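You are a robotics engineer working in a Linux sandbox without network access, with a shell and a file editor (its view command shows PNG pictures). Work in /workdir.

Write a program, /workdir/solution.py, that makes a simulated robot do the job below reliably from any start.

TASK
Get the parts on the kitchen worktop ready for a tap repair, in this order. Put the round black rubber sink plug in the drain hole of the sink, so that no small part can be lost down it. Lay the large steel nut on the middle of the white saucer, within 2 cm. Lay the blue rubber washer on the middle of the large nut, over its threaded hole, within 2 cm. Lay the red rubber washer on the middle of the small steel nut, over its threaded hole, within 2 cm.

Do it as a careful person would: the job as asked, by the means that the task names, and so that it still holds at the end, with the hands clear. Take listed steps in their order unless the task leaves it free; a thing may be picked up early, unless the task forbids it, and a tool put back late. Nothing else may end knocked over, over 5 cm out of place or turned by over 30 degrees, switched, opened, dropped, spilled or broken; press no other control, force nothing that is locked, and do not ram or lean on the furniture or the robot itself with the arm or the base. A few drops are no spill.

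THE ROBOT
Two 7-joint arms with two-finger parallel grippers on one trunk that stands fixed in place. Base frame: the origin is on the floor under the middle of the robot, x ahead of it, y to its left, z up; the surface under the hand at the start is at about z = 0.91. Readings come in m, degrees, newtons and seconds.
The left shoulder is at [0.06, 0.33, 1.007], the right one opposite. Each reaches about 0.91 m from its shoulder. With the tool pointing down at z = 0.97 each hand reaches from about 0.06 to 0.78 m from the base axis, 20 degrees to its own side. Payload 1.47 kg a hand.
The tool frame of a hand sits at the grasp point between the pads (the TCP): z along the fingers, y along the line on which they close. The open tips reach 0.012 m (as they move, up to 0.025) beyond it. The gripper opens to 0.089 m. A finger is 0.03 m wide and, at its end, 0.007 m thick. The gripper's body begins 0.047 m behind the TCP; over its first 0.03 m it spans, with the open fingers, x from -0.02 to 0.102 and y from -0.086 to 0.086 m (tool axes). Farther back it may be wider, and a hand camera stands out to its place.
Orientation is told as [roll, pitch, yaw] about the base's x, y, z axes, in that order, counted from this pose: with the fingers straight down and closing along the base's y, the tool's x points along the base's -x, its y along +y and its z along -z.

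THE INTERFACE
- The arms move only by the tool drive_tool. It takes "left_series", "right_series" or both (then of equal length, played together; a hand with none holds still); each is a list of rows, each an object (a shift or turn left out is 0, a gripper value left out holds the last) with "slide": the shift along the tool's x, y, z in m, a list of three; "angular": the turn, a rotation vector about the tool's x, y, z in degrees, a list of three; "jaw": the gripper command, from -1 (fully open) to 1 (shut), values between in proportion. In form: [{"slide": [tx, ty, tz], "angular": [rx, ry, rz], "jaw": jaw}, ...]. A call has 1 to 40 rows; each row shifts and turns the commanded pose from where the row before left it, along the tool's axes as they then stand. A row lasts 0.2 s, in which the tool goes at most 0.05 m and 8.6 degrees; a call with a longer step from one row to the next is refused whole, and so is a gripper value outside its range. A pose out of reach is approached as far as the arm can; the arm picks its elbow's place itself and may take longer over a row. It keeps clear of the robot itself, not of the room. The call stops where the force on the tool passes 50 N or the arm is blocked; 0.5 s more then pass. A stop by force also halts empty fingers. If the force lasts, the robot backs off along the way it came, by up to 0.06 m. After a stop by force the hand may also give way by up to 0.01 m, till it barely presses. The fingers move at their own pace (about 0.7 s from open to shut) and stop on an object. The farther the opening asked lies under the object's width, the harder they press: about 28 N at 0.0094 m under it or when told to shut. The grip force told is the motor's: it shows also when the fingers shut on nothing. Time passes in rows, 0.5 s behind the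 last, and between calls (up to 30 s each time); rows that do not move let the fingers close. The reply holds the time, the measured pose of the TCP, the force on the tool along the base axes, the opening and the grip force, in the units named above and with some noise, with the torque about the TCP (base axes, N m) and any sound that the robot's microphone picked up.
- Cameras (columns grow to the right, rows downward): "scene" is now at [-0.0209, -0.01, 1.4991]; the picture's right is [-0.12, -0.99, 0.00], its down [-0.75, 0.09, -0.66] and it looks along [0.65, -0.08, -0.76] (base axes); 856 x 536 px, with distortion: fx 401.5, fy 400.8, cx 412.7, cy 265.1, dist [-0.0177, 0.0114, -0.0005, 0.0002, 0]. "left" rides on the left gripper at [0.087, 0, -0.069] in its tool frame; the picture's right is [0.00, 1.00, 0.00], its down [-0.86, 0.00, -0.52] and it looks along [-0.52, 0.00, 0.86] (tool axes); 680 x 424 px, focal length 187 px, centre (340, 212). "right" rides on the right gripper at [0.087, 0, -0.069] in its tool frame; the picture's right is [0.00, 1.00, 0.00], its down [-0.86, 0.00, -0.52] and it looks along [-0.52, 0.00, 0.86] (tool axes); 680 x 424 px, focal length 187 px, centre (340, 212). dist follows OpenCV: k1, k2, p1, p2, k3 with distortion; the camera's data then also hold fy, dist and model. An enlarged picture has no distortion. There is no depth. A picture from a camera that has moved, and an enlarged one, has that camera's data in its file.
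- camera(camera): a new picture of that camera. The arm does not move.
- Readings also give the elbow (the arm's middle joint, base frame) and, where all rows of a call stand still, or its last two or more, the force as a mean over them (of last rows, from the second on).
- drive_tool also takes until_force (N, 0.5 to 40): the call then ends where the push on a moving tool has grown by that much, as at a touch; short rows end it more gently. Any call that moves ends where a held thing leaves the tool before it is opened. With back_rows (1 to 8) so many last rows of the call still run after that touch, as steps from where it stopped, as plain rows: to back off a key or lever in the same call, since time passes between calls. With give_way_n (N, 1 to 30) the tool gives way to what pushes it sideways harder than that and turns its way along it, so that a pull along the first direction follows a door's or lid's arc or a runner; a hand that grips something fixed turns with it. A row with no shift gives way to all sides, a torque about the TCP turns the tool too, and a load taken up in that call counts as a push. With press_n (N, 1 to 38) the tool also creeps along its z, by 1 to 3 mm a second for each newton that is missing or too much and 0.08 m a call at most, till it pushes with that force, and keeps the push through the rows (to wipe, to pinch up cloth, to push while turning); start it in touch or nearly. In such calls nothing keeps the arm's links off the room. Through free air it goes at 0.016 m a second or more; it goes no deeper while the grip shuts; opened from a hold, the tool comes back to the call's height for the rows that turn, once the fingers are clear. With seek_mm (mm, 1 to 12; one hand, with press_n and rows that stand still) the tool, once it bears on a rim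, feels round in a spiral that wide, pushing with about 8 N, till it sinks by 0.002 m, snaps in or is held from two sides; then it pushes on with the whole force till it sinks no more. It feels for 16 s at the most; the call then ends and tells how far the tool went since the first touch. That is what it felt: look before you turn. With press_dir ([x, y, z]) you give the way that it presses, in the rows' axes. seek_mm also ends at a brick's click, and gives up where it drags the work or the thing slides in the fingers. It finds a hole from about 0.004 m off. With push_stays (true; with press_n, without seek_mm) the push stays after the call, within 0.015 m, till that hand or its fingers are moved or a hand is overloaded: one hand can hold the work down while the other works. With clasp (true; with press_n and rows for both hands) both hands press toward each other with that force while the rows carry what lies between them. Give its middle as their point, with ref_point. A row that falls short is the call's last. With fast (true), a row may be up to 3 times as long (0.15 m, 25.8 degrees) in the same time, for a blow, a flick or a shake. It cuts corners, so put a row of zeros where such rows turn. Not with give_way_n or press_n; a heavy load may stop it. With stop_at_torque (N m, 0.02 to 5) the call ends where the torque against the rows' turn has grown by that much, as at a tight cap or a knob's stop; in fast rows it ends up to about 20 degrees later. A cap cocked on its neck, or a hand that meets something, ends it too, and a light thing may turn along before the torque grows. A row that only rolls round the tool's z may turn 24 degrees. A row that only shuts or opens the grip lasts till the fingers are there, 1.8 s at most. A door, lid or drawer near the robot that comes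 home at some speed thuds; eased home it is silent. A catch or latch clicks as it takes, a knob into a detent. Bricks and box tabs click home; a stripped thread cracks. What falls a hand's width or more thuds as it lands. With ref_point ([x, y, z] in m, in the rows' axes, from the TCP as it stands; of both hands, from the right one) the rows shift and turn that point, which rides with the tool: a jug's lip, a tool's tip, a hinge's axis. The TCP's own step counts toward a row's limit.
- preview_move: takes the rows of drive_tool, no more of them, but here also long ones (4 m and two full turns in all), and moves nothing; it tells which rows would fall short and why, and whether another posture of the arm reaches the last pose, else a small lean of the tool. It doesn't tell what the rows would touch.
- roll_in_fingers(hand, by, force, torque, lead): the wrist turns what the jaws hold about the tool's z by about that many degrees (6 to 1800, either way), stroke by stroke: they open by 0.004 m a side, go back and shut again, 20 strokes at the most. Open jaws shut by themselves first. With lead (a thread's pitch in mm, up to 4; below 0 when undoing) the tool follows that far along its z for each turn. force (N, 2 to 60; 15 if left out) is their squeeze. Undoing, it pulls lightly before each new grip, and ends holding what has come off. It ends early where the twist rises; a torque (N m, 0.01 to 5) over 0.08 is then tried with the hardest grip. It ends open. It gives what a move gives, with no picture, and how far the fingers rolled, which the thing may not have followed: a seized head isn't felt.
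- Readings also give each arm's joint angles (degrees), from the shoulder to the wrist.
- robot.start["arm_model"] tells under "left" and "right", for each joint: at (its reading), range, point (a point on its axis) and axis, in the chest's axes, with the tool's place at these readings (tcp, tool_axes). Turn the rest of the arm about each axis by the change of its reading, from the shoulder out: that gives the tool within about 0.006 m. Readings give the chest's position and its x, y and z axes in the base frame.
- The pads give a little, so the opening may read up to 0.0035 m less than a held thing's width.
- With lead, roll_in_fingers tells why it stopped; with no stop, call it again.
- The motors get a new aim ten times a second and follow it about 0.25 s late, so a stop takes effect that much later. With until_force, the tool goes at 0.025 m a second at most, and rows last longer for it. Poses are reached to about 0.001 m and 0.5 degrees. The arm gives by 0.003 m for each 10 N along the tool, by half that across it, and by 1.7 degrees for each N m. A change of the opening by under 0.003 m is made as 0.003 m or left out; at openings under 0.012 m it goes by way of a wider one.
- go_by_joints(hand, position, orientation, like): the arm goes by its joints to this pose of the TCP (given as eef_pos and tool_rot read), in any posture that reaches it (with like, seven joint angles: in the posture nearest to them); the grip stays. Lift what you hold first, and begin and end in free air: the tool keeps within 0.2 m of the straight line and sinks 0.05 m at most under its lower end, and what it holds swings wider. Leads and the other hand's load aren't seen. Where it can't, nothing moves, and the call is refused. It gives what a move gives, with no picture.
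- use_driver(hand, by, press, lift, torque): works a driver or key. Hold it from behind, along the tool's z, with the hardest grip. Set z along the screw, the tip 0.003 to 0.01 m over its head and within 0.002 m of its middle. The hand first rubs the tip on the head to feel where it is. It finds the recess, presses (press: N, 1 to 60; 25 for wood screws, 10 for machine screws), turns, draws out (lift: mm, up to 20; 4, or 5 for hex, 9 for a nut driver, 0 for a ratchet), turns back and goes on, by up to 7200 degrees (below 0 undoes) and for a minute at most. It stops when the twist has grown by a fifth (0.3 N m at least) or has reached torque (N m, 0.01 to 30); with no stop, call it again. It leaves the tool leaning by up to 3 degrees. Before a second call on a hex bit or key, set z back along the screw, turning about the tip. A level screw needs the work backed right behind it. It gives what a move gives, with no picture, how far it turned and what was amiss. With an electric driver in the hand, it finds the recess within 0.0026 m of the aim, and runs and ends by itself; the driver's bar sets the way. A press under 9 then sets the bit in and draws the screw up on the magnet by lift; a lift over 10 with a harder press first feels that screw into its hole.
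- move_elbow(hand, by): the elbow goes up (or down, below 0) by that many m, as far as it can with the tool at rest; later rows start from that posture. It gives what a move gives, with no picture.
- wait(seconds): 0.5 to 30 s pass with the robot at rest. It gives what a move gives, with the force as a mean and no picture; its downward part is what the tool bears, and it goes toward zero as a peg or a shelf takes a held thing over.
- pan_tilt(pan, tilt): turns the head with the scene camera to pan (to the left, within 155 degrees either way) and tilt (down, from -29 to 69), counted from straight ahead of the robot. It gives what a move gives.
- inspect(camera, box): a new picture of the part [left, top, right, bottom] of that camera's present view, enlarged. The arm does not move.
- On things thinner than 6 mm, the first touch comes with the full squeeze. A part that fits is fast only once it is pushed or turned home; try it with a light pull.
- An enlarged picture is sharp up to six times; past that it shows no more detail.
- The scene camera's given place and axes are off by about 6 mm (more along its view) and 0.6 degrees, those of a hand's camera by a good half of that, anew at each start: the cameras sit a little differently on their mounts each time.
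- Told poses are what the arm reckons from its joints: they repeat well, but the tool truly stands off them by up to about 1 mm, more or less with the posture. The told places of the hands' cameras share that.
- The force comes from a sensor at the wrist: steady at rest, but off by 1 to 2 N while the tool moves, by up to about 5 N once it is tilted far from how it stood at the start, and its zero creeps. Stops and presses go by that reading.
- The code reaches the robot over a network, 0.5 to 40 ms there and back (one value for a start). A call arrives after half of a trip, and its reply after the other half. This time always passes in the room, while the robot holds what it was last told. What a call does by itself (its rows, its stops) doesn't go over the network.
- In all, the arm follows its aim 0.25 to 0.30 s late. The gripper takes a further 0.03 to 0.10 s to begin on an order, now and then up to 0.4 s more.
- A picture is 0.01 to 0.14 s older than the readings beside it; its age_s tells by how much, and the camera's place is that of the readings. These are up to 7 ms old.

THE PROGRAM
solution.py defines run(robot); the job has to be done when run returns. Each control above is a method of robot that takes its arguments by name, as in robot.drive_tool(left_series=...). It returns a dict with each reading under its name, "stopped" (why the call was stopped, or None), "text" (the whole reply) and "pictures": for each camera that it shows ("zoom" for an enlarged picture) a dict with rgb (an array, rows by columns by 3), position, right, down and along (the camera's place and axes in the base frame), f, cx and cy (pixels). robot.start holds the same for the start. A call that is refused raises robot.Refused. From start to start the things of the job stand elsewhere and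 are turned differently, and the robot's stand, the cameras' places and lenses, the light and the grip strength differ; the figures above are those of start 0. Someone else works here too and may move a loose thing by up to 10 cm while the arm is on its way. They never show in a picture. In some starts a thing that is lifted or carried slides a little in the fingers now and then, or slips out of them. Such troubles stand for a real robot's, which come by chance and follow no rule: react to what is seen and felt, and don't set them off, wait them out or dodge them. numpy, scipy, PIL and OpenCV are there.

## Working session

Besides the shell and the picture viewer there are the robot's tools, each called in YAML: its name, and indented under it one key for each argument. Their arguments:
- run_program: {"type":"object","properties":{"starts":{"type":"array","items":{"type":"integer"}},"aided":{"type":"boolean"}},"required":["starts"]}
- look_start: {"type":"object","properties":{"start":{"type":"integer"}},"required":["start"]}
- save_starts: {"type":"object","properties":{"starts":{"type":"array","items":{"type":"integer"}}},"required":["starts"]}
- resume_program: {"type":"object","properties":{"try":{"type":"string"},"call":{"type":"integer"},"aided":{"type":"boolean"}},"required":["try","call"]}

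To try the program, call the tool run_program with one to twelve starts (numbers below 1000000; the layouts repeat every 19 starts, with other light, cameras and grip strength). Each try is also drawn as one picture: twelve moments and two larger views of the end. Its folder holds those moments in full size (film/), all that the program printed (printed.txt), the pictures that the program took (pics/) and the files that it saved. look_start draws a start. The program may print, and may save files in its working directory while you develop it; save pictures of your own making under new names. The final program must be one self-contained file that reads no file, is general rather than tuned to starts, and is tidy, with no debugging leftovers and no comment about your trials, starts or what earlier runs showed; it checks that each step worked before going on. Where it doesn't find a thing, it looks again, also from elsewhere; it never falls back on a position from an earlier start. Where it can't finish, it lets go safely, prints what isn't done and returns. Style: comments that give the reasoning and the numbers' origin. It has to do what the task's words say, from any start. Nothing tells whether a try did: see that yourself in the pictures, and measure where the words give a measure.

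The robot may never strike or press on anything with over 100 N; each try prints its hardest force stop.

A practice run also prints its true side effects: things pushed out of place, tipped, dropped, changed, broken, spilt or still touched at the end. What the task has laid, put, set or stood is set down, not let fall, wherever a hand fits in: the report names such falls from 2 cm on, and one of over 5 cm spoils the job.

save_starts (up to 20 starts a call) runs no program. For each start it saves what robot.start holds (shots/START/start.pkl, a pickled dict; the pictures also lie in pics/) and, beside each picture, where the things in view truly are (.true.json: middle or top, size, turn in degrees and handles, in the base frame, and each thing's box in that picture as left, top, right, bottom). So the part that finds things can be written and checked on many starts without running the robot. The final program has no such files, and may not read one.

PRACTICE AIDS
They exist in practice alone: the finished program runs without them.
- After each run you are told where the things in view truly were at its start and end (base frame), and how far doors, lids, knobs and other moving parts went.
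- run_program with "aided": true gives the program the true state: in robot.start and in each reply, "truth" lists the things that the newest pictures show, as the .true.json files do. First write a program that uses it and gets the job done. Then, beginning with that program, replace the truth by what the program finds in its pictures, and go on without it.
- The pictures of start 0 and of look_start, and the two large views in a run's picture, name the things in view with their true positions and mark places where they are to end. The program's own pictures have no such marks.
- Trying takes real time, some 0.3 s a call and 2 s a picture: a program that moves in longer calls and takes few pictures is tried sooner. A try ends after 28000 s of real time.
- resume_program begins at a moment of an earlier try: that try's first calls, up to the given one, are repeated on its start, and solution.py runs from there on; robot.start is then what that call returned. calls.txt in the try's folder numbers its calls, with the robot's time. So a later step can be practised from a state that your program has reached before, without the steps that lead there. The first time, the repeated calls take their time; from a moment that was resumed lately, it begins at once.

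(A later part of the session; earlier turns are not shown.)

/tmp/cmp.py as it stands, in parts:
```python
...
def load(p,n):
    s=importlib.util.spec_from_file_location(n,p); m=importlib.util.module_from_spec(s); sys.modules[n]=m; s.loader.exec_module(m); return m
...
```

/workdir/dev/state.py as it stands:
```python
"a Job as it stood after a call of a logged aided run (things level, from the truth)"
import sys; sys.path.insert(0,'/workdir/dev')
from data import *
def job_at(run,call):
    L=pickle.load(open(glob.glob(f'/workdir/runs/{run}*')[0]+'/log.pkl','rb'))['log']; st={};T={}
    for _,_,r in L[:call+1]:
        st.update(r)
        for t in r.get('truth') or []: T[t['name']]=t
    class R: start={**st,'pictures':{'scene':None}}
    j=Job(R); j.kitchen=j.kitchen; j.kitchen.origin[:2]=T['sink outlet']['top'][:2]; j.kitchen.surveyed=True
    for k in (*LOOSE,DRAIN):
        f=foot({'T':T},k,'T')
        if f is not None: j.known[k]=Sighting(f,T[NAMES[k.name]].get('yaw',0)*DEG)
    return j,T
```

run_program:
  starts: [191,200,205]
  aided: true

```text
start 191: the program ran to its end; ended at 773 s after 409 calls; force stops 0; side effects: none; picture: runs/046_start191/film.png
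truly, at the start (base frame, m): sink plug middle [0.602, -0.128, 0.925], turned 114.0 degrees; sink outlet top [0.525, 0.345, 0.767], turned -90.0 degrees; m sixteen nut middle [0.262, -0.445, 0.916], turned -7.0 degrees; saucer middle [0.413, -0.299, 0.919], turned 168.0 degrees; trap washer middle [0.287, -0.216, 0.911], turned 119.0 degrees; hose washer middle [0.469, -0.575, 0.911], turned 154.0 degrees; m ten nut middle [0.537, -0.444, 0.914], turned 151.0 degrees; key tag middle [0.32, -0.519, 0.911], turned 0.0 degrees; kettle lid middle [0.661, -0.639, 1.136], turned to -0.0 degrees (shut 0.0, open 82.0); sponge middle [0.582, 0.6, 0.926]; kettle middle [0.666, -0.664, 1.03], turned -78.0 degrees; kettle switch middle [0.58, -0.707, 0.948], turned to 0.0 degrees (shut 0.0, open 14.0); tea towel middle [0.021, 0.615, 1.019], its own corners [[0.029, 0.648, 0.643], [0.017, 0.59, 0.647], [-0.019, 0.6, 1.242], [0.023, 0.649, 1.228]], 4% lying open; dish cloth middle [0.608, 0.105, 0.997], its own corners [[0.633, 0.07, 0.944], [0.598, 0.156, 0.957], [0.579, 0.151, 0.958], [0.611, 0.064, 0.945]], 20% lying open; kettle base middle [0.66, -0.635, 0.921], turned -78.0 degrees; washing-up liquid bottle middle [0.715, 0.6, 1.04], turned -48.0 degrees
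truly, at the end (base frame, m): sink plug middle [0.602, -0.128, 0.925], turned 114.0 degrees; sink outlet top [0.525, 0.345, 0.767], turned -90.0 degrees; m sixteen nut middle [0.41, -0.305, 0.921], turned -80.0 degrees; saucer middle [0.409, -0.302, 0.919], turned 168.0 degrees; trap washer middle [0.287, -0.216, 0.911], turned 119.0 degrees; hose washer middle [0.469, -0.575, 0.911], turned 154.0 degrees; m ten nut middle [0.537, -0.444, 0.914], turned 151.0 degrees; key tag middle [0.32, -0.519, 0.911], turned 0.0 degrees; dishwasher start key middle [0.248, -0.315, 0.815], slid to -0.0 (shut 0.0, open 0.003); tea towel middle [0.021, 0.615, 1.019], its own corners [[0.029, 0.648, 0.643], [0.017, 0.59, 0.647], [-0.019, 0.6, 1.242], [0.023, 0.649, 1.228]], 4% lying open; checked hand towel middle [-0.108, 0.621, 1.023], its own corners [[-0.215, 0.61, 0.655], [-0.053, 0.595, 0.656], [-0.126, 0.571, 1.222], [-0.098, 0.649, 1.219]], 5% lying open; kettle cord middle [0.747, -0.266, 0.945]; kettle switch middle [0.58, -0.707, 0.948], turned to 0.0 degrees (shut 0.0, open 14.0); kettle base middle [0.66, -0.635, 0.921], turned -78.0 degrees; kettle middle [0.666, -0.664, 1.03], turned -78.0 degrees
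truly, parts that move: kettle lid turns from 0 (shut) to 82 (open) degrees: -0 at the start, -0 to -0 on the way, -0 at the end; kettle switch turns from 0 (shut) to 14 (open) degrees: 0 at the start, 0 to 0 on the way, 0 at the end; dishwasher start key slides from 0 (shut) to 3 (open) mm: -0 at the start, -0 to -0 on the way, -0 at the end; cutlery drawer slides from 0 (shut) to 420 (open) mm: 0 at the start, 0 to 0 on the way, 0 at the end; tap lever turns from 0 (shut) to 28 (open) degrees: -0 at the start, -0 to -0 on the way, -0 at the end; dishwasher quick key slides from 0 (shut) to 3 (open) mm: -0 at the start, -0 to -0 on the way, -0 at the end; dishwasher rinse key slides from 0 (shut) to 3 (open) mm: -0 at the start, -0 to -0 on the way, -0 at the end; portion drawer slides from 0 (shut) to 420 (open) mm: 0 at the start, 0 to 0 on the way, 0 at the end
 nut has tipped over.
  GRIP 123 [90. 40.  0.  0.] width 0.0288
The large nut is on the saucer, 0.009 m from its middle.
   nut 139 [ 0.415 -0.294  0.921] 0 saucer [ 0.406 -0.297  0.919]
   nut 150 [ 0.42  -0.295  0.921] 0 saucer [ 0.406 -0.297  0.919]
Setback: it slipped out of the fingers.
STOOD 170 large nut in saucer [ 0.407 -0.311  0.927] tilt 90 head 48 drop 0.012
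   nut 170 [ 0.407 -0.311  0.927] 90 saucer [ 0.409 -0.302  0.919]
Setback: dropped.
   nut 194 [ 0.407 -0.311  0.927] 90 saucer [ 0.409 -0.302  0.919]
Setback: the large nut has tipped over.
  GRIP 203 [402.  30.   0.   0.] width 0.0288
The large nut is on the saucer, 0.007 m from its middle.
   nut 217 [ 0.415 -0.297  0.921] 0 saucer [ 0.409 -0.302  0.919]
STOOD 240 large nut by washer [ 0.303 -0.246  0.922] tilt 90 head 324 drop 0.012
   nut 240 [ 0.303 -0.246  0.922] 90 saucer [ 0.409 -0.302  0.919]
Setback: dropped.
   nut 241 [ 0.303 -0.246  0.922] 90 saucer [ 0.409 -0.302  0.919]
Setback: the large nut has tipped over.
  GRIP 250 [315.  30.   0.   0.] width 0.0288
The large nut is on the saucer, 0.008 m from its middle.
   nut 267 [ 0.414 -0.292  0.921] 0 saucer [ 0.409 -0.302  0.919]
STOOD 289 large nut front [ 0.272 -0.291  0.922] tilt 90 head 84 drop 0.012
   nut 289 [ 0.272 -0.291  0.922] 90 saucer [ 0.409 -0.302  0.919]
Setback: dropped.
   nut 290 [ 0.272 -0.291  0.922] 90 saucer [ 0.409 -0.302  0.919]
Setback: the large nut has tipped over.
  GRIP 299 [90. 50.  0.  0.] width 0.0288
The large nut is on the saucer, 0.006 m from its middle.
   nut 313 [ 0.415 -0.298  0.921] 0 saucer [ 0.409 -0.302  0.919]
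STOOD 331 large nut in saucer [ 0.408 -0.292  0.927] tilt 90 head 48 drop 0.012
   nut 331 [ 0.408 -0.292  0.927] 90 saucer [ 0.409 -0.302  0.919]
Setback: dropped.
   nut 336 [ 0.408 -0.292  0.927] 90 saucer [ 0.409 -0.302  0.919]
Setback: the large nut has tipped over.
  GRIP 345 [42. 30.  0.  0.] width 0.0288
The large nut is on the saucer, 0.010 m from its middle.
   nut 359 [ 0.419 -0.301  0.921] 0 saucer [ 0.409 -0.302  0.919]
STOOD 380 large nut free [ 0.495 -0.409  0.922] tilt 90 head 330 drop 0.012
   nut 380 [ 0.495 -0.409  0.922] 90 saucer [ 0.409 -0.302  0.919]
Setback: dropped.
   nut 381 [ 0.495 -0.409  0.922] 90 saucer [ 0.409 -0.302  0.919]
Setback: the large nut has tipped over.
  GRIP 390 [-27.  40.   0.   0.] width 0.0288
The large nut is on the saucer, 0.005 m from its middle.
   nut 406 [ 0.41  -0.305  0.921] 0 saucer [ 0.409 -0.302  0.919]
cpu 241 wall 745

start 200: the program ran to its end; ended at 387 s after 196 calls; force stops 0; side effects: none; picture: runs/046_start200/film.png
truly, at the start (base frame, m): sink plug middle [0.656, -0.083, 0.925], turned 63.0 degrees; sink outlet top [0.525, 0.345, 0.767], turned -90.0 degrees; m sixteen nut middle [0.501, -0.205, 0.916], turned -156.0 degrees; saucer middle [0.54, -0.328, 0.919], turned 154.0 degrees; trap washer middle [0.44, -0.286, 0.911], turned -86.0 degrees; hose washer middle [0.318, -0.239, 0.911], turned 130.0 degrees; m ten nut middle [0.514, -0.519, 0.914], turned 35.0 degrees; tap lever middle [0.623, 0.026, 1.064], turned to -0.0 degrees (shut 0.0, open 28.0); dish cloth middle [0.608, 0.105, 0.997], its own corners [[0.633, 0.07, 0.944], [0.598, 0.156, 0.957], [0.579, 0.151, 0.958], [0.611, 0.064, 0.945]], 20% lying open; dishwasher start key middle [0.248, -0.315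, 0.815], slid to -0.0 (shut 0.0, open 0.003); key tag middle [0.32, -0.56, 0.911], turned 0.0 degrees; kettle cord middle [0.747, -0.266, 0.945]
truly, at the end (base frame, m): sink plug middle [0.656, -0.083, 0.925], turned 63.0 degrees; sink outlet top [0.525, 0.345, 0.767], turned -90.0 degrees; m sixteen nut middle [0.381, -0.497, 0.916], turned 79.0 degrees; saucer middle [0.528, -0.334, 0.919], turned 163.0 degrees; trap washer middle [0.44, -0.286, 0.911], turned -86.0 degrees; hose washer middle [0.318, -0.239, 0.911], turned 130.0 degrees; m ten nut middle [0.514, -0.519, 0.914], turned 35.0 degrees; key tag middle [0.32, -0.56, 0.911], turned 0.0 degrees; dishwasher start key middle [0.248, -0.315, 0.815], slid to -0.0 (shut 0.0, open 0.003); sponge middle [0.582, 0.6, 0.926]; cutlery drawer middle [0.448, -0.74, 0.797], slid to 0.0 (shut 0.0, open 0.42); kettle switch middle [0.58, -0.707, 0.948], turned to 0.0 degrees (shut 0.0, open 14.0); washing-up liquid bottle middle [0.715, 0.6, 1.04], turned -48.0 degrees
truly, parts that move: tap lever turns from 0 (shut) to 28 (open) degrees: -0 at the start, -0 to -0 on the way, -0 at the end; dishwasher start key slides from 0 (shut) to 3 (open) mm: -0 at the start, -0 to -0 on the way, -0 at the end; kettle switch turns from 0 (shut) to 14 (open) degrees: 0 at the start, 0 to 0 on the way, 0 at the end; kettle lid turns from 0 (shut) to 82 (open) degrees: -0 at the start, -0 to -0 on the way, -0 at the end; cutlery drawer slides from 0 (shut) to 420 (open) mm: 0 at the start, 0 to 0 on the way, 0 at the end; portion drawer slides from 0 (shut) to 420 (open) mm: 0 at the start, 0 to 0 on the way, 0 at the end
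ut 129 [ 0.52  -0.347  0.927] 90 saucer [ 0.528 -0.334  0.919]
Setback: the large nut has tipped over.
  GRIP 140 [-18.  30.   0.   0.] width 0.0288
The large nut is on the saucer, 0.005 m from its middle.
   nut 154 [ 0.525 -0.33   0.921] 0 saucer [ 0.528 -0.334  0.919]
   nut 169 [ 0.42  -0.34   0.956] 89 saucer [ 0.528 -0.334  0.919]
Setback: the right hand fell short of its aim.
   nut 170 [ 0.42  -0.341  0.956] 89 saucer [ 0.528 -0.334  0.919]
Setback: the right hand fell short of its aim.
   nut 171 [ 0.42  -0.341  0.956] 89 saucer [ 0.528 -0.334  0.919]
Setback: the right hand fell short of its aim.
   nut 172 [ 0.42  -0.341  0.956] 89 saucer [ 0.528 -0.334  0.919]
Setback: the right hand fell short of its aim.
   nut 173 [ 0.42  -0.341  0.956] 89 saucer [ 0.528 -0.334  0.919]
Setback: the right hand fell short of its aim.
   nut 174 [ 0.42  -0.341  0.956] 89 saucer [ 0.528 -0.334  0.919]
Setback: the right hand fell short of its aim.
   nut 175 [ 0.42  -0.341  0.956] 89 saucer [ 0.528 -0.334  0.919]
Setback: the right hand fell short of its aim.
   nut 176 [ 0.42  -0.341  0.956] 89 saucer [ 0.528 -0.334  0.919]
Setback: the right hand fell short of its aim.
   nut 177 [ 0.42  -0.341  0.956] 89 saucer [ 0.528 -0.334  0.919]
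Setback: the right hand fell short of its aim.
   nut 178 [ 0.42  -0.341  0.956] 89 saucer [ 0.528 -0.334  0.919]
Setback: the right hand fell short of its aim.
   nut 179 [ 0.42  -0.341  0.956] 89 saucer [ 0.528 -0.334  0.919]
Setback: the right hand fell short of its aim.
   nut 180 [ 0.42  -0.341  0.956] 89 saucer [ 0.528 -0.334  0.919]
Setback: the right hand fell short of its aim.
   nut 181 [ 0.42  -0.341  0.956] 89 saucer [ 0.528 -0.334  0.919]
Setback: the right hand fell short of its aim.
   nut 182 [ 0.42  -0.341  0.956] 89 saucer [ 0.528 -0.334  0.919]
Setback: the right hand fell short of its aim.
   nut 183 [ 0.42  -0.341  0.956] 89 saucer [ 0.528 -0.334  0.919]
Setback: the right hand fell short of its aim.
   nut 184 [ 0.42  -0.341  0.956] 89 saucer [ 0.528 -0.334  0.919]
Setback: the right hand fell short of its aim.
   nut 185 [ 0.42  -0.341  0.956] 89 saucer [ 0.528 -0.334  0.919]
Setback: the right hand fell short of its aim.
   nut 186 [ 0.42  -0.341  0.956] 89 saucer [ 0.528 -0.334  0.919]
Setback: the right hand fell short of its aim.
   nut 187 [ 0.42  -0.341  0.956] 89 saucer [ 0.528 -0.334  0.919]
Setback: the right hand fell short of its aim.
Not done: the large nut is not on the saucer.
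cpu 88 wall 346

start 205: the program ran to its end; ended at 1210 s after 471 calls; force stops 0; side effects: none; picture: runs/046_start205/film.png
truly, at the start (base frame, m): sink plug middle [0.697, -0.124, 0.925], turned -14.0 degrees; sink outlet top [0.575, 0.345, 0.767], turned -90.0 degrees; m sixteen nut middle [0.604, -0.207, 0.916], turned 68.0 degrees; saucer middle [0.437, -0.241, 0.919], turned 121.0 degrees; trap washer middle [0.403, -0.349, 0.911], turned -45.0 degrees; hose washer middle [0.303, -0.329, 0.911], turned -52.0 degrees; m ten nut middle [0.396, -0.568, 0.914], turned -5.0 degrees; key tag middle [0.37, -0.498, 0.911], turned 0.0 degrees; sponge middle [0.632, 0.6, 0.926]; dishwasher rinse key middle [0.298, -0.226, 0.835], slid to -0.0 (shut 0.0, open 0.003); dishwasher start key middle [0.298, -0.315, 0.815], slid to -0.0 (shut 0.0, open 0.003); dishwasher quick key middle [0.298, -0.188, 0.835], slid to -0.0 (shut 0.0, open 0.003); dishwasher eco key middle [0.298, -0.15, 0.835], slid to -0.0 (shut 0.0, open 0.003); dishwasher power key middle [0.298, -0.107, 0.835], slid to -0.0 (shut 0.0, open 0.003); washing-up liquid bottle middle [0.765, 0.6, 1.04], turned -48.0 degrees; soap pump middle [0.841, 0.555, 1.125], slid to -0.0 (shut 0.0, open 0.013)
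truly, at the end (base frame, m): sink plug middle [0.697, -0.124, 0.925], turned -14.0 degrees; m sixteen nut middle [0.445, -0.243, 0.921], turned -6.0 degrees; saucer middle [0.438, -0.236, 0.919], turned 119.0 degrees; trap washer middle [0.403, -0.349, 0.911], turned -45.0 degrees; hose washer middle [0.303, -0.329, 0.911], turned -52.0 degrees; m ten nut middle [0.396, -0.568, 0.914], turned -5.0 degrees; key tag middle [0.37, -0.498, 0.911], turned 0.0 degrees; dishwasher start key middle [0.298, -0.315, 0.815], slid to -0.0 (shut 0.0, open 0.003); cutlery drawer middle [0.498, -0.74, 0.797], slid to 0.0 (shut 0.0, open 0.42); kettle switch middle [0.63, -0.707, 0.948], turned to 0.0 degrees (shut 0.0, open 14.0)
truly, parts that move: dishwasher rinse key slides from 0 (shut) to 3 (open) mm: -0 at the start, -0 to -0 on the way, -0 at the end; dishwasher start key slides from 0 (shut) to 3 (open) mm: -0 at the start, -0 to -0 on the way, -0 at the end; dishwasher quick key slides from 0 (shut) to 3 (open) mm: -0 at the start, -0 to -0 on the way, -0 at the end; dishwasher eco key slides from 0 (shut) to 3 (open) mm: -0 at the start, -0 to -0 on the way, -0 at the end; dishwasher power key slides from 0 (shut) to 3 (open) mm: -0 at the start, -0 to -0 on the way, -0 at the end; soap pump slides from 0 (shut) to 13 (open) mm: -0 at the start, -0 to -0 on the way, -0 at the end; cutlery drawer slides from 0 (shut) to 420 (open) mm: 0 at the start, 0 to 0 on the way, 0 at the end; tap lever turns from 0 (shut) to 28 (open) degrees: -0 at the start, -0 to -0 on the way, -0 at the end
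 m from its middle.
   nut 72 [ 0.432 -0.236  0.921] 0 saucer [ 0.437 -0.235  0.919]
STOOD 90 large nut by saucer [ 0.401 -0.162  0.924] tilt 85 head 330 drop 0.012
   nut 90 [ 0.401 -0.162  0.924] 85 saucer [ 0.437 -0.235  0.919]
Setback: dropped.
   nut 136 [ 0.401 -0.162  0.924] 85 saucer [ 0.437 -0.235  0.919]
Setback: the large nut has tipped over.
   nut 140 [ 0.401 -0.162  0.924] 85 saucer [ 0.437 -0.235  0.919]
Setback: the standing nut is not where it was seen.
   nut 149 [ 0.401 -0.162  0.924] 85 saucer [ 0.437 -0.235  0.919]
Setback: the large nut is not where it was seen.
   nut 253 [ 0.401 -0.162  0.924] 85 saucer [ 0.437 -0.235  0.919]
Setback: the large nut was not found.
   nut 261 [ 0.401 -0.162  0.924] 85 saucer [ 0.437 -0.235  0.919]
Setback: the large nut is not where it was seen.
   nut 284 [ 0.401 -0.162  0.924] 85 saucer [ 0.437 -0.235  0.919]
Setback: the large nut has tipped over.
  GRIP 293 [159.  50.   0.   0.] width 0.0272
   nut 308 [ 0.432 -0.247  0.921] 180 saucer [ 0.438 -0.236  0.919]
Setback: the large nut lies 0.013 m off the middle of the saucer.
STOOD 326 large nut in saucer [ 0.43  -0.245  0.921] tilt 0 head 48 drop 0.012
   nut 326 [ 0.43  -0.245  0.921] 0 saucer [ 0.438 -0.236  0.919]
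Setback: dropped.
STOOD 345 large nut by washer [ 0.384 -0.408  0.916] tilt 180 head 36 drop 0.012
   nut 345 [ 0.384 -0.408  0.916] 180 saucer [ 0.438 -0.236  0.919]
Setback: dropped.
STOOD 371 large nut front [ 0.316 -0.519  0.922] tilt 90 head 282 drop 0.012
   nut 371 [ 0.316 -0.519  0.922] 90 saucer [ 0.438 -0.236  0.919]
Setback: dropped.
   nut 372 [ 0.316 -0.519  0.922] 90 saucer [ 0.438 -0.236  0.919]
Setback: the large nut has tipped over.
  GRIP 385 [102.  30.   0.   0.] width 0.0288
   nut 400 [ 0.447 -0.23   0.921] 0 saucer [ 0.438 -0.236  0.919]
Setback: the large nut lies 0.010 m off the middle of the saucer.
STOOD 418 large nut in saucer [ 0.431 -0.25   0.921] tilt 180 head 48 drop 0.012
   nut 418 [ 0.431 -0.25   0.921] 180 saucer [ 0.438 -0.236  0.919]
Setback: dropped.
STOOD 444 large nut free [ 0.454 -0.482  0.922] tilt 90 head 294 drop 0.012
   nut 444 [ 0.454 -0.482  0.922] 90 saucer [ 0.438 -0.236  0.919]
Setback: dropped.
   nut 445 [ 0.454 -0.482  0.922] 90 saucer [ 0.438 -0.236  0.919]
Setback: the large nut has tipped over.
  GRIP 456 [-72.  30.   0.   0.] width 0.0288
The large nut is on the saucer, 0.008 m from its middle.
   nut 470 [ 0.445 -0.243  0.921] 180 saucer [ 0.438 -0.236  0.919]
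cpu 490 wall 1233
```

```bash
cd /workdir/dev && OMP_NUM_THREADS=1 python3 calls.py 046_start200 164 196 | cut -c1-260; cat ../src/30_hand.py
```

```text
164 329 r 1 10 [ 0.5253 -0.3293  0.9553] [ -0. -30. -70.] q [-76  30 100 123 -61  79 -61] w 0.0288 G 27.6 F [ 0.  -0.5 -0.7] 
165 331 r 4 10 [ 0.5198 -0.3124  0.984 ] [ -0. -30. -70.] q [-76  29 104 120 -58  83 -62] w 0.0288 G 27.5 F [ 0.1 -0.6 -0.4] 
166 340 r 40 10 [ 0.3957 -0.363   0.9659] [  -0.   52. -137.] q [-145   86  107  164  -47   44  -34] w 0.0288 G 27.8 F [-0.1  0.  -1. ] 
167 342 r 4 10 [ 0.3868 -0.3671  0.9646] [  -0.   58. -143.] q [-150  111   96  168  -68   58  -23] w 0.0288 G 28.0 F [ 0.4 -0.3 -0.5] 
168 343 r 4 10 [ 0.3993 -0.3566  0.9571] [  -0.   59. -143.] q [-148  114   91  168  -76   57  -19] w 0.0288 G 27.9 F [ 0.3 -0.4 -0.6] 
169 344 r 9 10 [ 0.3992 -0.3568  0.9571] [  -0.   59. -143.] q [-148  114   91  168  -76   57  -19] w 0.0288 G 28.0 F [ 0.3 -0.2 -0.6] 
170 345 r 9 10 [ 0.3992 -0.3568  0.9571] [  -0.   59. -143.] q [-148  114   91  168  -76   57  -19] w 0.0288 G 27.9 F [ 0.5 -0.1 -0.7] 
171 346 r 9 10 [ 0.3992 -0.3568  0.9571] [  -0.   59. -143.] q [-148  114   91  168  -76   57  -19] w 0.0288 G 27.8 F [ 0.5 -0.1 -0.4] 
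172 347 r 9 10 [ 0.3992 -0.3568  0.9572] [  -0.   59. -143.] q [-148  114   91  168  -76   57  -19] w 0.0288 G 27.5 F [ 0.5 -0.2 -0.4] 
173 348 r 9 10 [ 0.3992 -0.3568  0.9571] [  -0.   59. -143.] q [-148  114   91  168  -76   57  -19] w 0.0288 G 28.0 F [ 0.2 -0.3 -0.4] 
174 349 r 9 10 [ 0.3992 -0.3568  0.9571] [  -0.   59. -143.] q [-148  114   91  168  -76   57  -19] w 0.0288 G 28.0 F [ 0.1 -0.3 -0.3] 
175 350 r 9 10 [ 0.3992 -0.3568  0.9571] [  -0.   59. -143.] q [-148  114   91  168  -76   57  -19] w 0.0288 G 27.8 F [ 0.3 -0.2 -0.5] 
176 350 r 9 10 [ 0.3992 -0.3568  0.9571] [  -0.   59. -143.] q [-148  114   91  168  -76   57  -19] w 0.0288 G 28.2 F [ 0.3 -0.1 -0.6] 
177 351 r 9 10 [ 0.3992 -0.3568  0.9571] [  -0.   59. -143.] q [-148  114   91  168  -76   57  -19] w 0.0288 G 28.3 F [ 0.4 -0.3 -0.5] 
178 352 r 9 10 [ 0.3992 -0.3568  0.9571] [  -0.   59. -143.] q [-148  114   91  168  -76   57  -19] w 0.0288 G 27.8 F [ 0.3 -0.1 -0.8] 
179 353 r 9 10 [ 0.3992 -0.3568  0.9571] [  -0.   59. -143.] q [-148  114   91  168  -76   57  -19] w 0.0288 G 27.8 F [ 0.2 -0.1 -0.6] 
180 354 r 9 10 [ 0.3992 -0.3568  0.9571] [  -0.   59. -143.] q [-148  114   91  168  -76   57  -19] w 0.0288 G 27.6 F [ 0.4 -0.1 -0.5] 
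181 355 r 9 10 [ 0.3992 -0.3568  0.9571] [  -0.   59. -143.] q [-148  114   91  168  -76   57  -19] w 0.0288 G 27.9 F [ 0.2 -0.1 -0.7] 
182 356 r 9 10 [ 0.3992 -0.3568  0.9571] [  -0.   59. -143.] q [-148  114   91  168  -76   57  -19] w 0.0288 G 27.5 F [ 0.4  0.  -0.5] 
183 356 r 9 10 [ 0.3992 -0.3568  0.9571] [  -0.   59. -143.] q [-148  114   91  168  -76   57  -19] w 0.0288 G 28.5 F [ 0.7 -0.2 -0.6] 
184 357 r 9 10 [ 0.3992 -0.3568  0.9571] [  -0.   59. -143.] q [-148  114   91  168  -76   57  -19] w 0.0288 G 27.9 F [ 0.5 -0.1 -0.5] 
185 358 r 9 10 [ 0.3992 -0.3568  0.9571] [  -0.   59. -143.] q [-148  114   91  168  -76   57  -19] w 0.0288 G 28.5 F [ 0.1 -0.2 -0.7] 
186 359 r 9 10 [ 0.3992 -0.3568  0.9571] [  -0.   59. -143.] q [-148  114   91  168  -76   57  -19] w 0.0288 G 28.3 F [ 0.5 -0.1 -0.6] 
187 367 r 28 10 [ 0.3927 -0.5319  0.9644] [  0.  60. -84.] q [-107   93  103   98  -28  110  -86] w 0.0288 G 28.3 F [ 0.4  0.7 -1.1] 
188 inspect right
189 369 r 2 10 [ 0.3905 -0.5168  0.9586] [  0.  60. -84.] q [-108   95  103  102  -29  108  -84] w 0.0288 G 27.8 F [ 0.4  0.4 -0.7] 
190 370 r 2 10 [ 0.3887 -0.5012  0.9512] [  0.  60. -84.] q [-110   96  102  106  -30  106  -83] w 0.0288 G 27.5 F [ 0.  -0.4 -0.6] 
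191 373 r 8 2.5 [ 0.3888 -0.5019  0.935 ] [  0.  60. -84.] q [-110   96  101  106  -31  105  -85] w 0.0288 G 28.5 F [0.7 0.2 0.2]  the force on the tool changed by as much as 
192 374 r 1 jaw [ 0.3888 -0.5019  0.935 ] [  0.  60. -84.] q [-110   96  101  106  -31  105  -85] w 0.0403 G 0.1 F [0.2 0.3 0. ] 
193 375 r 2 10 [ 0.3888 -0.5009  0.9515] [  0.  60. -83.] q [-110   95  102  106  -30  106  -84] w 0.0403 G 0.0 F [ 0.5  0.2 -0.4] 
194 377 r 4 10 [ 0.3926 -0.5325  0.9649] [  0.  60. -84.] q [-107   92  103   98  -28  110  -86] w 0.0403 G 0.1 F [0.2 0.5 0. ] 
195 386 r 40 10 [ 0.2356 -0.5208  1.0148] [   0.    5. -171.] q [-158   76  139  144  -40   98  -10] w 0.0403 G 0.0 F [0.2 0.4 0. ] 
196 387 r 4 10 [ 0.2198 -0.5198  1.0207] [  0.   0. 180.] q [-157   74  141  142  -39  104    0] w 0.0403 G 0.1 F [ 0.5  0.  -0.2] 
# --------------------------------------------------------------------------------------------------
# Moving a hand
# --------------------------------------------------------------------------------------------------

TOOL_AT_REST = np.diag([-1.0, 1.0, -1.0])       # the tool's axes at roll, pitch and yaw zero
BRISK, GENTLE, CREEP = 0.028, 0.01, 0.003       # strides of a row; 0.03 is the longest turn allowed
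TOUCH = 2.5                                     # N, just over the force sensor's error in motion
BUMP = 10                                       # N, over its error with the tool tilted far as well
CAREFUL_ROOM = 0.02                             # with less room, a leg goes slowly and feels for a bump


class Hand:
    """One arm and its gripper. The readings are shared with the other hand and kept up to date."""

    def __init__(self, robot, readings, name, kitchen):
        self.robot, self.readings, self.name, self.kitchen = robot, readings, name, kitchen
        self.side = 1 if name == "left" else -1
        self.arm = Arm(readings["arm_model"][name], readings["chest position"], self.side)
        self.other = None
        self.aim = self.pose                    # the commanded pose, from which rows count
        self.way_in = None                      # the corners of its last long way
        self.parked = False
        self.asked = FULL_OPENING
        self.camera_error = np.zeros(3)
        self.camera_fit = 0.2                   # how well the fingers bore that out; chance gives 0.1
        self.load = np.zeros((0, 4))            # balls round a held thing, in the tool's axes

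    def reading(self, what):
        return np.array(self.readings[f"{self.name}_{what}"], float)

    @property
    def position(self):
        return self.reading("eef_pos")

    @property
    def axes(self):
        return Rotation.from_euler("xyz", self.reading("tool_rot") * DEG).as_matrix() @ TOOL_AT_REST

    @property
    def eye(self):
        return self.position + self.axes @ CAMERA_IN_TOOL

    @property
    def pose(self):
        return as_poses(self.position, self.axes)

    @property
    def joints(self):
        return self.reading("joint angles") * DEG

    @property
    def opening(self):
        return float(self.reading("width"))

    @property
    def holding(self):
        """Empty fingers reach the opening that was asked; the least squeeze used is 0.004."""
        return self.opening > self.asked + 0.0015

    def balls(self):
        centres, radii, _ = self.arm.balls(self.joints[None], finger_balls(self.opening))
        return np.column_stack([centres[0], radii])

    def planner(self, opening=None, alone=False):
        """Alone, it counts on the other arm to make way, which that arm's shoulder cannot do."""
        fingers = np.vstack([finger_balls(opening or self.opening), self.load])
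        return Planner(self.kitchen, self.arm, self.joints, self.pose, fingers,
                       [(*self.other.arm.shoulder, SHOULDER_RADIUS)] if alone else self.other.balls())

    def drive(self, rows, **options):
        """Play the rows, 40 to a call, and return why they were stopped, or None."""
        self.parked = False
        for first in range(0, len(rows), 40):
            try:
                reply = self.robot.drive_tool(**{f"{self.name}_series": rows[first:first + 40]}, **options)
            except self.robot.Refused as why:
                return f"refused: {why}"
            self.readings.update(reply)
            if reply["stopped"]:
                return reply["stopped"]
        return None

    def set_opening(self, opening):
        if opening != self.asked:
            self.asked = opening
            self.drive([{"jaw": 1 - 2 * opening / FULL_OPENING}])

    def glide(self, goal, step, **options):
        """Go straight to a pose, turning the shorter way, and return why it stopped, or None."""
        start = goal - between(self.aim, goal)
        poses = subdivide(np.array([[start, goal]]), step)[0]
        axes = tool_axes(poses)
        slides = np.einsum("nij,ni->nj", axes[:-1], np.diff(poses[:, :3], axis=0))
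        turns = Rotation.from_matrix(axes[:-1].swapaxes(1, 2) @ axes[1:]).as_rotvec() / DEG
        rows = []
        for slide, turn in zip(slides, turns):
            parts = int(np.linalg.norm(turn) / 8.5) + 1
            rows += parts * [{"slide": (slide / parts).tolist(), "angular": (turn / parts).tolist()}]
        stopped = self.drive(rows, **options)
        # After a stop the robot counts from the place on the line that the tool got to.
        line = np.linspace(start, goal, 400)
        self.aim = line[stride(between(line, self.pose)).argmin() if stopped else -1]
        return stopped

    def go(self, goal, careful=True):
        """Go straight to a pose through free air; back off and complain if something is in the way."""
        start, held = self.aim, self.holding
        stopped = self.glide(goal, GENTLE, until_force=BUMP) if careful else self.glide(goal, BRISK)
        if stopped and not (held and not self.holding):
            back = between(self.aim, start)
            self.glide(self.aim + back * min(1, 0.02 / (stride(back) + 1e-6)), GENTLE)
        # Taking over a share of a small miss keeps the rows' rounding from adding up.
        miss = between(self.aim, self.pose)
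        self.aim = self.aim + miss * (0.3 if stride(miss) < 0.004 else 1)
        if held and not self.holding:
            raise Setback("it slipped out of the fingers")
        if stopped:
            raise Setback(f"the {self.name} hand was stopped on its way ({stopped})")
        if stride(miss) > 0.01:
            raise Setback(f"the {self.name} hand fell short of its aim")

    def feel_down(self, depth, force=TOUCH):
        """Sink by up to this depth, and tell whether something was touched."""
        return self.glide(shifted(self.aim, -depth * UP), CREEP, until_force=force) is not None

    def travel(self, options, merits, fall=None):
        """Go to the first pose of the best option that a way leads to, and return its index."""
        planner = self.planner()
        merits = np.array(merits, float)
        for _ in range(4):
            if merits.max() == -np.inf:
                break
            best = merits.argmax()
            corners = planner.route(options[best], self.way_in, fall)
            if corners is not None:
                if stride(corners[-1] - corners[0]) > 0.08:
                    self.way_in = corners
                for corner, room in planner.legs(corners):
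                    self.go(corner, careful=room < CAREFUL_ROOM or not self.kitchen.surveyed)
                return best
            # Options much like this one would be shut off in the same way.
            goals = planner.unwound(options[:, 0])
            merits[stride(goals - goals[best]) < 0.08] = -np.inf
        raise NoWay(f"no clear way for the {self.name} hand")

    def park(self):
        """Draw the hand back to its own side, with the wrist unwound and the elbow up."""
        if self.parked:
            return
        options = np.array([[[x, self.side * y, z, turn * DEG, 0, 0]] for x in (0.22, 0.28, 0.34)
                            for y in (0.12, 0.2, 0.28, 0.36, 0.44, 0.52) for z in (1.02, 1.1)
                            for turn in range(-120, 121, 40)])
        room = self.planner().rate(options)
        aside = self.side * options[:, 0, 1] - options[:, 0, 0]
        self.travel(options, merit(room, 0.02 * aside - 0.002 * np.abs(options[:, 0, 3])))
        if abs(self.joints[2]) < 90 * DEG:
            self.readings.update(self.robot.move_elbow(hand=self.name, by=0.1))
        self.parked = True


def merit(room, liking, least=LEAST_ROOM):
    """Rank options by their room plus a liking, in metres of room that it is worth."""
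    return np.where(room >= least, room + liking, -np.inf)
```

```bash
cd /workdir/dev && cat ../src/20_arm.py; cat > /tmp/tt.py <<'EOF'
import sys; sys.path.insert(0,'/workdir/dev')
from data import *
from state import job_at
L=pickle.load(open('/workdir/runs/046_start200/log.pkl','rb'))['log']
for i in (168,169,170):
    print(i,L[i][2]['text'][:700],'\n',L[i][1]['right_series'][0])
print([j['range'] for j in L[0][2]['arm_model']['right']['joints']] if 'joints' in L[0][2]['arm_model']['right'] else L[0][2]['arm_model']['right'])
EOF
python3 /tmp/tt.py
```

```text
# --------------------------------------------------------------------------------------------------
# The robot's body, as balls. Shapes were measured from its outline in pictures.
# --------------------------------------------------------------------------------------------------

FULL_OPENING = 0.089
FINGER_WIDTH, FINGER_TIP = 0.03, 0.007
CAMERA_IN_TOOL = np.array([0.087, 0.0, -0.069])
CAMERA_SQUINT = 31 * DEG                        # by which the hand's camera looks at the fingers
HEAD_AND_MAST = (0.09, (-0.102, 0, 0.7), (-0.102, 0, 1.45), (-0.03, 0, 1.5))
SHOULDER_RADIUS = 0.118                         # what the first link sweeps as it turns

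LINK_RODS = (                                   # left arm: joint (from 0) that carries it, radius, line
    (1, 0.058, (0, -0.06, 0), (0, -0.06, 0.1), (0, 0, 0.11), (0, 0, 0.24)),
    (2, 0.052, (0, 0, -0.05), (0.052, -0.015, 0), (0.052, 0.07, 0)),
    (3, 0.05, (0, 0.07, 0), (-0.078, 0.05, 0.09), (-0.078, 0, 0.12), (-0.078, 0, 0.2)),
    (4, 0.04, (0, 0, -0.15), (0, 0.055, -0.07), (0, 0.055, 0)),
    (5, 0.04, (0, 0.03, 0), (0, -0.015, 0), (-0.076, 0, 0), (-0.076, 0, 0.08)),
)
HAND_RODS = (                                   # in the tool's axes: radius, line
    (0.042, (0, 0, -0.17), (0, 0, -0.13)),                                  # flange
    (0.035, (0, -0.02, -0.105), (0, 0.02, -0.105)),                         # body
    (0.026, (0, -0.029, -0.07), (0, 0.029, -0.07)),
    (0.014, (0, -0.05, -0.145), (0, 0.05, -0.145)),                         # connectors
    (0.02, (-0.04, 0, -0.082), (-0.04, 0, -0.102)),                         # box on the back
    (0.011, (0.04, 0, -0.112), (0.078, 0, -0.085)),                         # camera bracket
    (0.021, (0.088, 0, -0.072), (0.088, 0, -0.073)),                        # camera
)


def tip_length(opening):
    """How far the fingertips stand out beyond the TCP, felt on the worktop at these openings."""
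    return np.interp(opening, (0, 0.008, 0.027, 0.036, 0.045, 0.058, 0.071, 0.089),
                     (0.0243, 0.0251, 0.025, 0.0245, 0.0234, 0.0214, 0.0186, 0.0123))


def balls_along(radius, *corners):
    """Rows of [x, y, z, radius] that lie close enough together to fill a bent rod."""
    centres = [corners[0]]
    for a, b in zip(corners, corners[1:]):
        count = int(np.linalg.norm(np.subtract(b, a)) / max(radius, 0.014)) + 1
        centres.extend(np.linspace(a, b, count + 1)[1:])
    return np.column_stack([centres, np.full(len(centres), radius)])


def finger_balls(opening):
    """A finger thickens from its tip up to the knee of its linkage."""
    tip, balls = tip_length(opening), []
    for side in (-1, 1):
        for radius, x, (y0, z0), (y1, z1) in ((0.008, -0.008, (0.002, 0.008), (0.011, 0.035)),
                                              (0.008, 0.008, (0.002, 0.008), (0.011, 0.035)),
                                              (0.016, 0.0, (0.01, 0.048), (0.03, 0.072))):
            balls.append(balls_along(radius, (x, side * (opening / 2 + y0), tip - z0),
                                     (x, side * (opening / 2 + y1), tip - z1)))
    return np.vstack(balls)


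def tool_axes(poses):
    """The tool's x, y and z axes, as columns."""
    (ch, ct, cr), (sh, st, sr) = (np.moveaxis(f(poses[..., 3:]), -1, 0) for f in (np.cos, np.sin))
    ahead = np.stack([ch, sh, 0 * ch], -1)
    left = np.stack([-sh * cr, ch * cr, sr], -1)
    up = np.stack([sh * sr, -ch * sr, cr], -1)
    ct, st = ct[..., None], st[..., None]
    return np.stack([ct * ahead + st * up, -left, st * ahead - ct * up], -1)


def as_poses(positions, axes):
    x, y, z = np.moveaxis(axes, (-1, -2), (0, 1))
    angles = np.arctan2(y[0], -y[1]), np.arctan2(x[2], -z[2]), -np.arcsin(y[2])
    return np.concatenate([positions, np.stack(angles, -1)], -1)


def shifted(poses, shift):
    poses = np.array(poses, float)
    poses[..., :3] += shift
    return poses


def between(start, end):
    """The step from pose to pose, with the heading turning the shorter way."""
    step = end - start
    step[..., 3] = (step[..., 3] + np.pi) % (2 * np.pi) - np.pi
    return step


def stride(step):
    """Size of a step between poses: a radian of turn moves the wrist by about 0.2 m."""
    return np.linalg.norm(step * (1, 1, 1, 0.2, 0.2, 0.2), axis=-1)


class Arm:
    """Kinematics of one arm, for many postures at once."""

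    def __init__(self, model, chest, side):
        # Turn the given joints back, from the wrist inward, to get the arm at zero readings.
        points = np.vstack([model["point"], model["tcp"]]) + chest
        axes = np.vstack([model["axis"], model["tool_axes"]]).astype(float)
        axes /= np.linalg.norm(axes, axis=1, keepdims=True)
        for joint in range(6, -1, -1):
            undo = Rotation.from_rotvec(-axes[joint] * model["at"][joint] * DEG)
            points[joint + 1:] = undo.apply(points[joint + 1:] - points[joint]) + points[joint]
            axes[joint + 1:] = undo.apply(axes[joint + 1:])
        self.points, self.axes, self.tool = points, axes[:7], axes[7:].T
        self.shoulder, self.side = points[1], side
        self.skew = np.cross(np.eye(3), self.axes[:, None])
        self.limits = np.array(model["range"]) * DEG
        self.limits[3, 0] = 28 * DEG            # the elbow is straight at 23 degrees
        self.limits[5] = (-88 * DEG, 135 * DEG)  # folded further, the hand meets the forearm
        self.links = [(joint, balls_along(*rod) * (1, side, 1, 1)) for joint, *rod in LINK_RODS]
        self.hand = np.vstack([balls_along(*rod) for rod in HAND_RODS])

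    def frames(self, joints):
        """Origins and axes of the seven links and of the tool, for rows of joint angles."""
        angle = joints[..., None, None]
        turns = np.eye(3) + np.sin(angle) * self.skew + (1 - np.cos(angle)) * (self.skew @ self.skew)
        origins, axes = [np.tile(self.points[0], (len(joints), 1))], [turns[:, 0]]
        for joint in range(1, 8):
            origins.append(origins[-1] + axes[-1] @ (self.points[joint] - self.points[joint - 1]))
            axes.append(axes[-1] @ (turns[:, joint] if joint < 7 else self.tool))
        return np.stack(origins, 1), np.stack(axes, 1)

    def follow(self, joints, paths):
        """Postures along paths (count, steps, 6), and how far the tool stays behind each pose.

        drive_tool takes the least joint motion that follows its rows, and so does this.
        """
        joints = np.broadcast_to(joints, (len(paths), 7))
        postures, misses = [], []
        for poses in paths.swapaxes(0, 1):
            for _ in range(2):
                origins, axes = self.frames(joints)
                hinges = (axes[:, :7] @ self.axes[..., None])[..., 0]
                jacobian = np.concatenate([np.cross(hinges, origins[:, 7:] - origins[:, :7]),
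                                           0.3 * hinges], 2)
                twist = np.cross(axes[:, 7], tool_axes(poses), axis=1).sum(2) / 2
                error = np.hstack([poses[:, :3] - origins[:, 7], 0.3 * twist])
                damped = jacobian.swapaxes(1, 2) @ jacobian + 1e-4 * np.eye(6)
                change = (jacobian @ np.linalg.solve(damped, error[..., None]))[..., 0]
                joints = joints + np.clip(change, -0.3, 0.3)
            postures.append(joints)
            misses.append(np.linalg.norm(error, axis=1))
        return np.stack(postures, 1), np.stack(misses, 1)

    def balls(self, joints, fingers):
        """Centres (postures, balls, 3), radii, and the part each ball is of: 0 arm, 1 hand, 2 finger."""
        origins, axes = self.frames(joints)
        groups = self.links + [(7, self.hand), (7, fingers)]
        centres = [origins[:, None, i] + balls[:, :3] @ axes[:, i].swapaxes(1, 2) for i, balls in groups]
        parts = np.repeat([0] * len(self.links) + [1, 2], [len(balls) for _, balls in groups])
        return np.concatenate(centres, 1), np.concatenate([balls[:, 3] for _, balls in groups]), parts


# --------------------------------------------------------------------------------------------------
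# Planning
# --------------------------------------------------------------------------------------------------

LEAST_ROOM = 0.008      # covers the error of the kitchen's model and of its place
TIGHT_ROOM = 0.002      # has to do for a grasp that cannot be had with more; the hand feels its way
AMPLE_ROOM = 0.035      # more than this is not worth a detour
ARM_MARGIN = 0.01       # extra for the links, whose touch the wrist's sensor would not feel
SELF_MARGIN = 0.03      # extra toward the robot's own body, where it stops short by itself
TRAVEL_HEIGHT = 0.026   # extra under travelling fingers: so high is the tallest loose thing


def subdivide(corners, step):
    """Poses along straight legs between corners (count, corners, 6), at most a step apart."""
    legs = [corners[:, :1]]
    for a, b in zip(corners.swapaxes(0, 1), corners.swapaxes(0, 1)[1:]):
        share = np.linspace(0, 1, int(stride(b - a).max() / step) + 2)[1:, None]
        legs.append(a[:, None] + share * (b - a)[:, None])
    return np.concatenate(legs, 1)


class Planner:
    """Finds ways for one arm from where it stands."""

    def __init__(self, kitchen, arm, joints, pose, fingers, other_arm):
        self.kitchen, self.arm, self.joints, self.pose, self.fingers = kitchen, arm, joints, pose, fingers
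        body = np.array([*balls_along(*HEAD_AND_MAST), *other_arm])
        self.from_body = Field(lambda points: (cdist(points, body[:, :3]) - body[:, 3]).min(1),
                               (-0.4, -1, 0.7), (0.95, 1.2, 1.6), 0.04)

    def room(self, postures, misses, travelling=True):
        """Least clearance in each posture; being out of reach or near a joint's end counts too."""
        joints = postures.reshape(-1, 7)
        centres, radii, parts = self.arm.balls(joints, self.fingers)
        counter = self.kitchen.from_counter(centres) - radii
        # The counter's height is well known, so a little more than the travel height is ample.
        counter[:, parts == 2] = 3 * (counter[:, parts == 2] - TRAVEL_HEIGHT) if travelling else np.inf
        furniture = np.minimum(self.kitchen.from_fixtures(centres) - radii, counter)
        distance = np.minimum(furniture - ARM_MARGIN * (parts == 0),
                              self.from_body(centres) - radii - SELF_MARGIN)
        own_shoulder = np.linalg.norm(centres[:, parts > 0] - self.arm.shoulder, axis=2).min(1) - 0.14
        slack = np.minimum(joints - self.arm.limits[:, 0], self.arm.limits[:, 1] - joints).min(1)
        # Twisted past a right angle, the upper arm tends to roll over into a posture with little range.
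        twist = 0.012 + 0.04 * np.maximum(100 * DEG - np.abs(joints[:, 2]), 0)
        room = np.min([distance.min(1), own_shoulder, 0.1 * slack, twist,
                       AMPLE_ROOM * (1.5 - misses.ravel() / 0.004)], axis=0)
        return np.minimum(room, AMPLE_ROOM).reshape(misses.shape)

    def unwound(self, poses):
        """The poses with headings that keep the last joint nearest to the middle of its range."""
        def bearing(pose):
            return np.arctan2(pose[..., 1] - self.arm.shoulder[1], pose[..., 0] - self.arm.shoulder[0])
        middle = self.pose[3] - self.arm.side * self.joints[6] + bearing(poses) - bearing(self.pose)
        poses = np.array(poses)
        poses[..., 3] += 2 * np.pi * np.round((middle - poses[..., 3]) / (2 * np.pi))
        return poses

    def rate(self, options):
        """Least room of each option (count, poses, 6): a pose to travel to and the approach from it."""
        options = self.unwound(options)
        way = np.linspace(self.pose, options[:, 0], 16, axis=1)
        postures, misses = self.arm.follow(self.joints, np.concatenate([way, options], 1))
        postures, misses = postures[:, 16:], misses[:, 16:]
        return np.minimum(self.room(postures[:, :1], misses[:, :1])[:, 0],
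                          self.room(postures, misses, travelling=False).min(1))

    def route(self, option, way_in, fall):
        """Corners of a clear way to an option, or None. With a load, fall tells where a slip would be bad.

        Corners are drawn at random round a first guess, and drawn again round the best of them.
        The guesses are the straight line and, out of a tight place, the way that led into it.
        """
        def judge(corners, step):
            paths = subdivide(corners, step)
            postures, misses = self.arm.follow(self.joints, paths)
            room = self.room(postures, misses)
            # The elbow's place at the goal depends on the way there, so the approach is checked with it.
            approach = self.arm.follow(postures[:, -1], np.tile(option, (len(paths), 1, 1)))
            last = self.room(*approach, travelling=False).min(1)
            # A way may start or end in a tighter place than is allowed, provided that it gets no tighter.
            least = np.minimum(room[:, 0], np.maximum(room[:, -1], TIGHT_ROOM)) - 0.001
            breach = (np.maximum(np.minimum(LEAST_ROOM, least) - room.min(1), 0)
                      + np.maximum(min(LEAST_ROOM, promised - 0.001) - last, 0))
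            risk = 30 * np.minimum(fall(paths[:, 1:, :3]), 0.4) if fall else 0
            pinch = (1 - room[:, 1:] / AMPLE_ROOM) ** 2
            cost = (stride(np.diff(paths, axis=1)) * (1 + 12 * pinch + risk)).sum(1) + 300 * breach
            return cost, breach, paths, room

        option, promised = self.unwound(option), self.rate(option[None])[0]
        goal = option[0]
        direct = np.array([[self.pose, goal]])
        _, (breach,), (path,), (room,) = judge(direct, 0.01)
        falls = fall(path[:, :3]) if fall else np.zeros(2)
        if (breach == 0 and room.min() > min(*room[[0, -1]], 0.025) - 0.002
                and falls.max() < falls[[0, -1]].max() + 0.02):
            return direct[0]
        guesses = [(np.linspace(self.pose, goal, 4), 1.0), (np.linspace(self.pose, goal, 5), 1.5)]
        if way_in is not None:
            back = self.unwound(way_in[-2::-1][:3])
            guesses.insert(1, (np.vstack([self.pose, back, (back[-1] + goal) / 2, goal]), 0.4))
        for mean, spread in guesses:
            scatter = np.zeros_like(mean)
            scatter[1:-1] = spread * np.array([0.08, 0.08, 0.05, 0.5, 0.25, 0.08])
            best = mean[None]
            for _ in range(10):
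                # Each corner is drawn with a spread of its own, so that a good one may stay put.
                draws = RANDOM.normal(mean, scatter * RANDOM.uniform(0, 1.6, (60, len(mean), 1)))
                corners = np.concatenate([best, draws])
                best = corners[np.argsort(judge(corners, 0.03)[0])[:8]]
                mean, scatter = best.mean(0), 0.5 * scatter + 0.5 * best.std(0)
            cost, breach, _, _ = judge(best, 0.008)
            if breach[cost.argmin()] == 0:
                return best[cost.argmin()]
        return None

    def legs(self, corners):
        """The end and the least room of each leg; none turns by so much that its way is in doubt."""
        path = subdivide(corners[None], 0.008)[0]
        room = self.room(*self.arm.follow(self.joints, path[None]))[0]
        first = 0
        for index in range(1, len(path)):
            at_corner = np.isclose(path[index], corners[1:]).all(1).any()
            if at_corner or abs(path[index, 3] - path[first, 3]) > 150 * DEG:
                yield path[index], room[first:index + 1].min()
                first = index


168 t: 343.3
left_eef_pos: [0.2796, 0.5201, 1.0184]
left_tool_rot: [0.2, -0.3, 179.9]
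left_force: [0.3, -0.2, -0.4]
left_wrist_torque: [0.03, 0.04, 0.0]
left_width: 0.0413
left_grip_force: 0.1
left_joint angles: [-53.8, -37.8, 10.0, 140.9, 6.2, 76.9, -47.4]
left_elbow: [-0.0151, 0.2133, 1.27]
right_eef_pos: [0.3993, -0.3566, 0.9571]
right_tool_rot: [-0.2, 59.2, -143.4]
right_force: [0.3, -0.4, -0.6]
right_wrist_torque: [0.05, 0.0, 0.04]
right_width: 0.0288
right_grip_force: 27.9
right_joint angles: [-147.6, 113.9, 91.3, 168.1, -76.1, 56.9, -19.0]
right_elbow: [-0.138, -0.518, 0.8893]
right hand out of reach, approached as far as the arm can: row 3 (row 3: the arm would meet the robot's body; sho 
 {'slide': [0.0008790337996964388, -9.74499611198939e-06, 0.007612047549873331], 'angular': [-0.3979043532954763, 0.47624494373535925, 0.1833018463082384]}
169 t: 344.2
left_eef_pos: [0.2796, 0.5201, 1.0184]
left_tool_rot: [0.2, -0.3, 179.9]
left_force: [0.4, -0.2, -0.3]
left_wrist_torque: [0.02, 0.05, 0.0]
left_width: 0.0413
left_grip_force: 0.1
left_joint angles: [-53.8, -37.8, 10.0, 140.9, 6.2, 76.9, -47.4]
left_elbow: [-0.0151, 0.2133, 1.27]
right_eef_pos: [0.3992, -0.3568, 0.9571]
right_tool_rot: [-0.2, 59.2, -143.4]
right_force: [0.3, -0.2, -0.6]
right_wrist_torque: [0.04, -0.01, 0.02]
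right_width: 0.0288
right_grip_force: 28.0
right_joint angles: [-147.6, 113.9, 91.3, 168.1, -76.1, 56.9, -19.0]
right_elbow: [-0.1389, -0.518, 0.8901]
right hand out of reach, approached as far as the arm can: row 1 (row 1: the arm would meet the robot's body;  
 {'slide': [0.0035738733032271066, 0.003980573002979495, 0.003400050258762002], 'angular': [-1.7982260174510651, 0.09238290546686631, 1.0568225018220654]}
170 t: 345.1
left_eef_pos: [0.2796, 0.5201, 1.0184]
left_tool_rot: [0.2, -0.3, 179.9]
left_force: [0.2, -0.2, -0.4]
left_wrist_torque: [0.02, 0.03, 0.0]
left_width: 0.0413
left_grip_force: 0.1
left_joint angles: [-53.8, -37.8, 10.0, 140.9, 6.2, 76.9, -47.4]
left_elbow: [-0.0151, 0.2133, 1.27]
right_eef_pos: [0.3992, -0.3568, 0.9571]
right_tool_rot: [-0.2, 59.2, -143.4]
right_force: [0.5, -0.1, -0.7]
right_wrist_torque: [0.04, 0.0, 0.03]
right_width: 0.0288
right_grip_force: 27.9
right_joint angles: [-147.6, 113.9, 91.3, 168.1, -76.1, 56.9, -19.0]
right_elbow: [-0.1389, -0.518, 0.8901]
right hand out of reach, approached as far as the arm can: row 1 (row 1: the arm would meet the robot's body; sh 
 {'slide': [0.0035852251070730176, 0.003969423875679442, 0.0034191321208437452], 'angular': [-1.7982260174510651, 0.09238290546686631, 1.0568225018220654]}
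{'at': [75.84, -46.41, -37.57, 114.69, -27.11, 103.51, -138.97], 'range': [[-175.0, 175.0], [-116.0, 118.0], [-175.0, 175.0], [-3.0, 181.0], [-175.0, 175.0], [-95.0, 178.0], [-175.0, 175.0]], 'point': [[0.06, -0.33, 0.0], [0.06, -0.33, 0.0], [0.0081, -0.5358, 0.202], [0.0461, -0.5158, 0.2322], [0.308, -0.3339, 0.3793], [0.308, -0.3339, 0.3793], [0.3655, -0.2841, 0.2823]], 'axis': [[0.0, 0.0, 1.0], [-0.9696, 0.2446, 0.0], [-0.1772, -0.7023, 0.6895], [-0.6657, 0.6015, 0.4416], [0.7326, 0.6393, 0.2336], [-0.6572, 0.7537, -0.0018], [0.0012, -0.0013, -1.0]], 'slides': [False, False, False, False, False, False, False], 'tcp': [0.3656, -0.2843, 0.1325], 'tool_axes': [[-1.0, -0.0009, -0.0012], [-0.0009, 1.0, -0.0013], [0.0012, -0.0013, -1.0]]}
```

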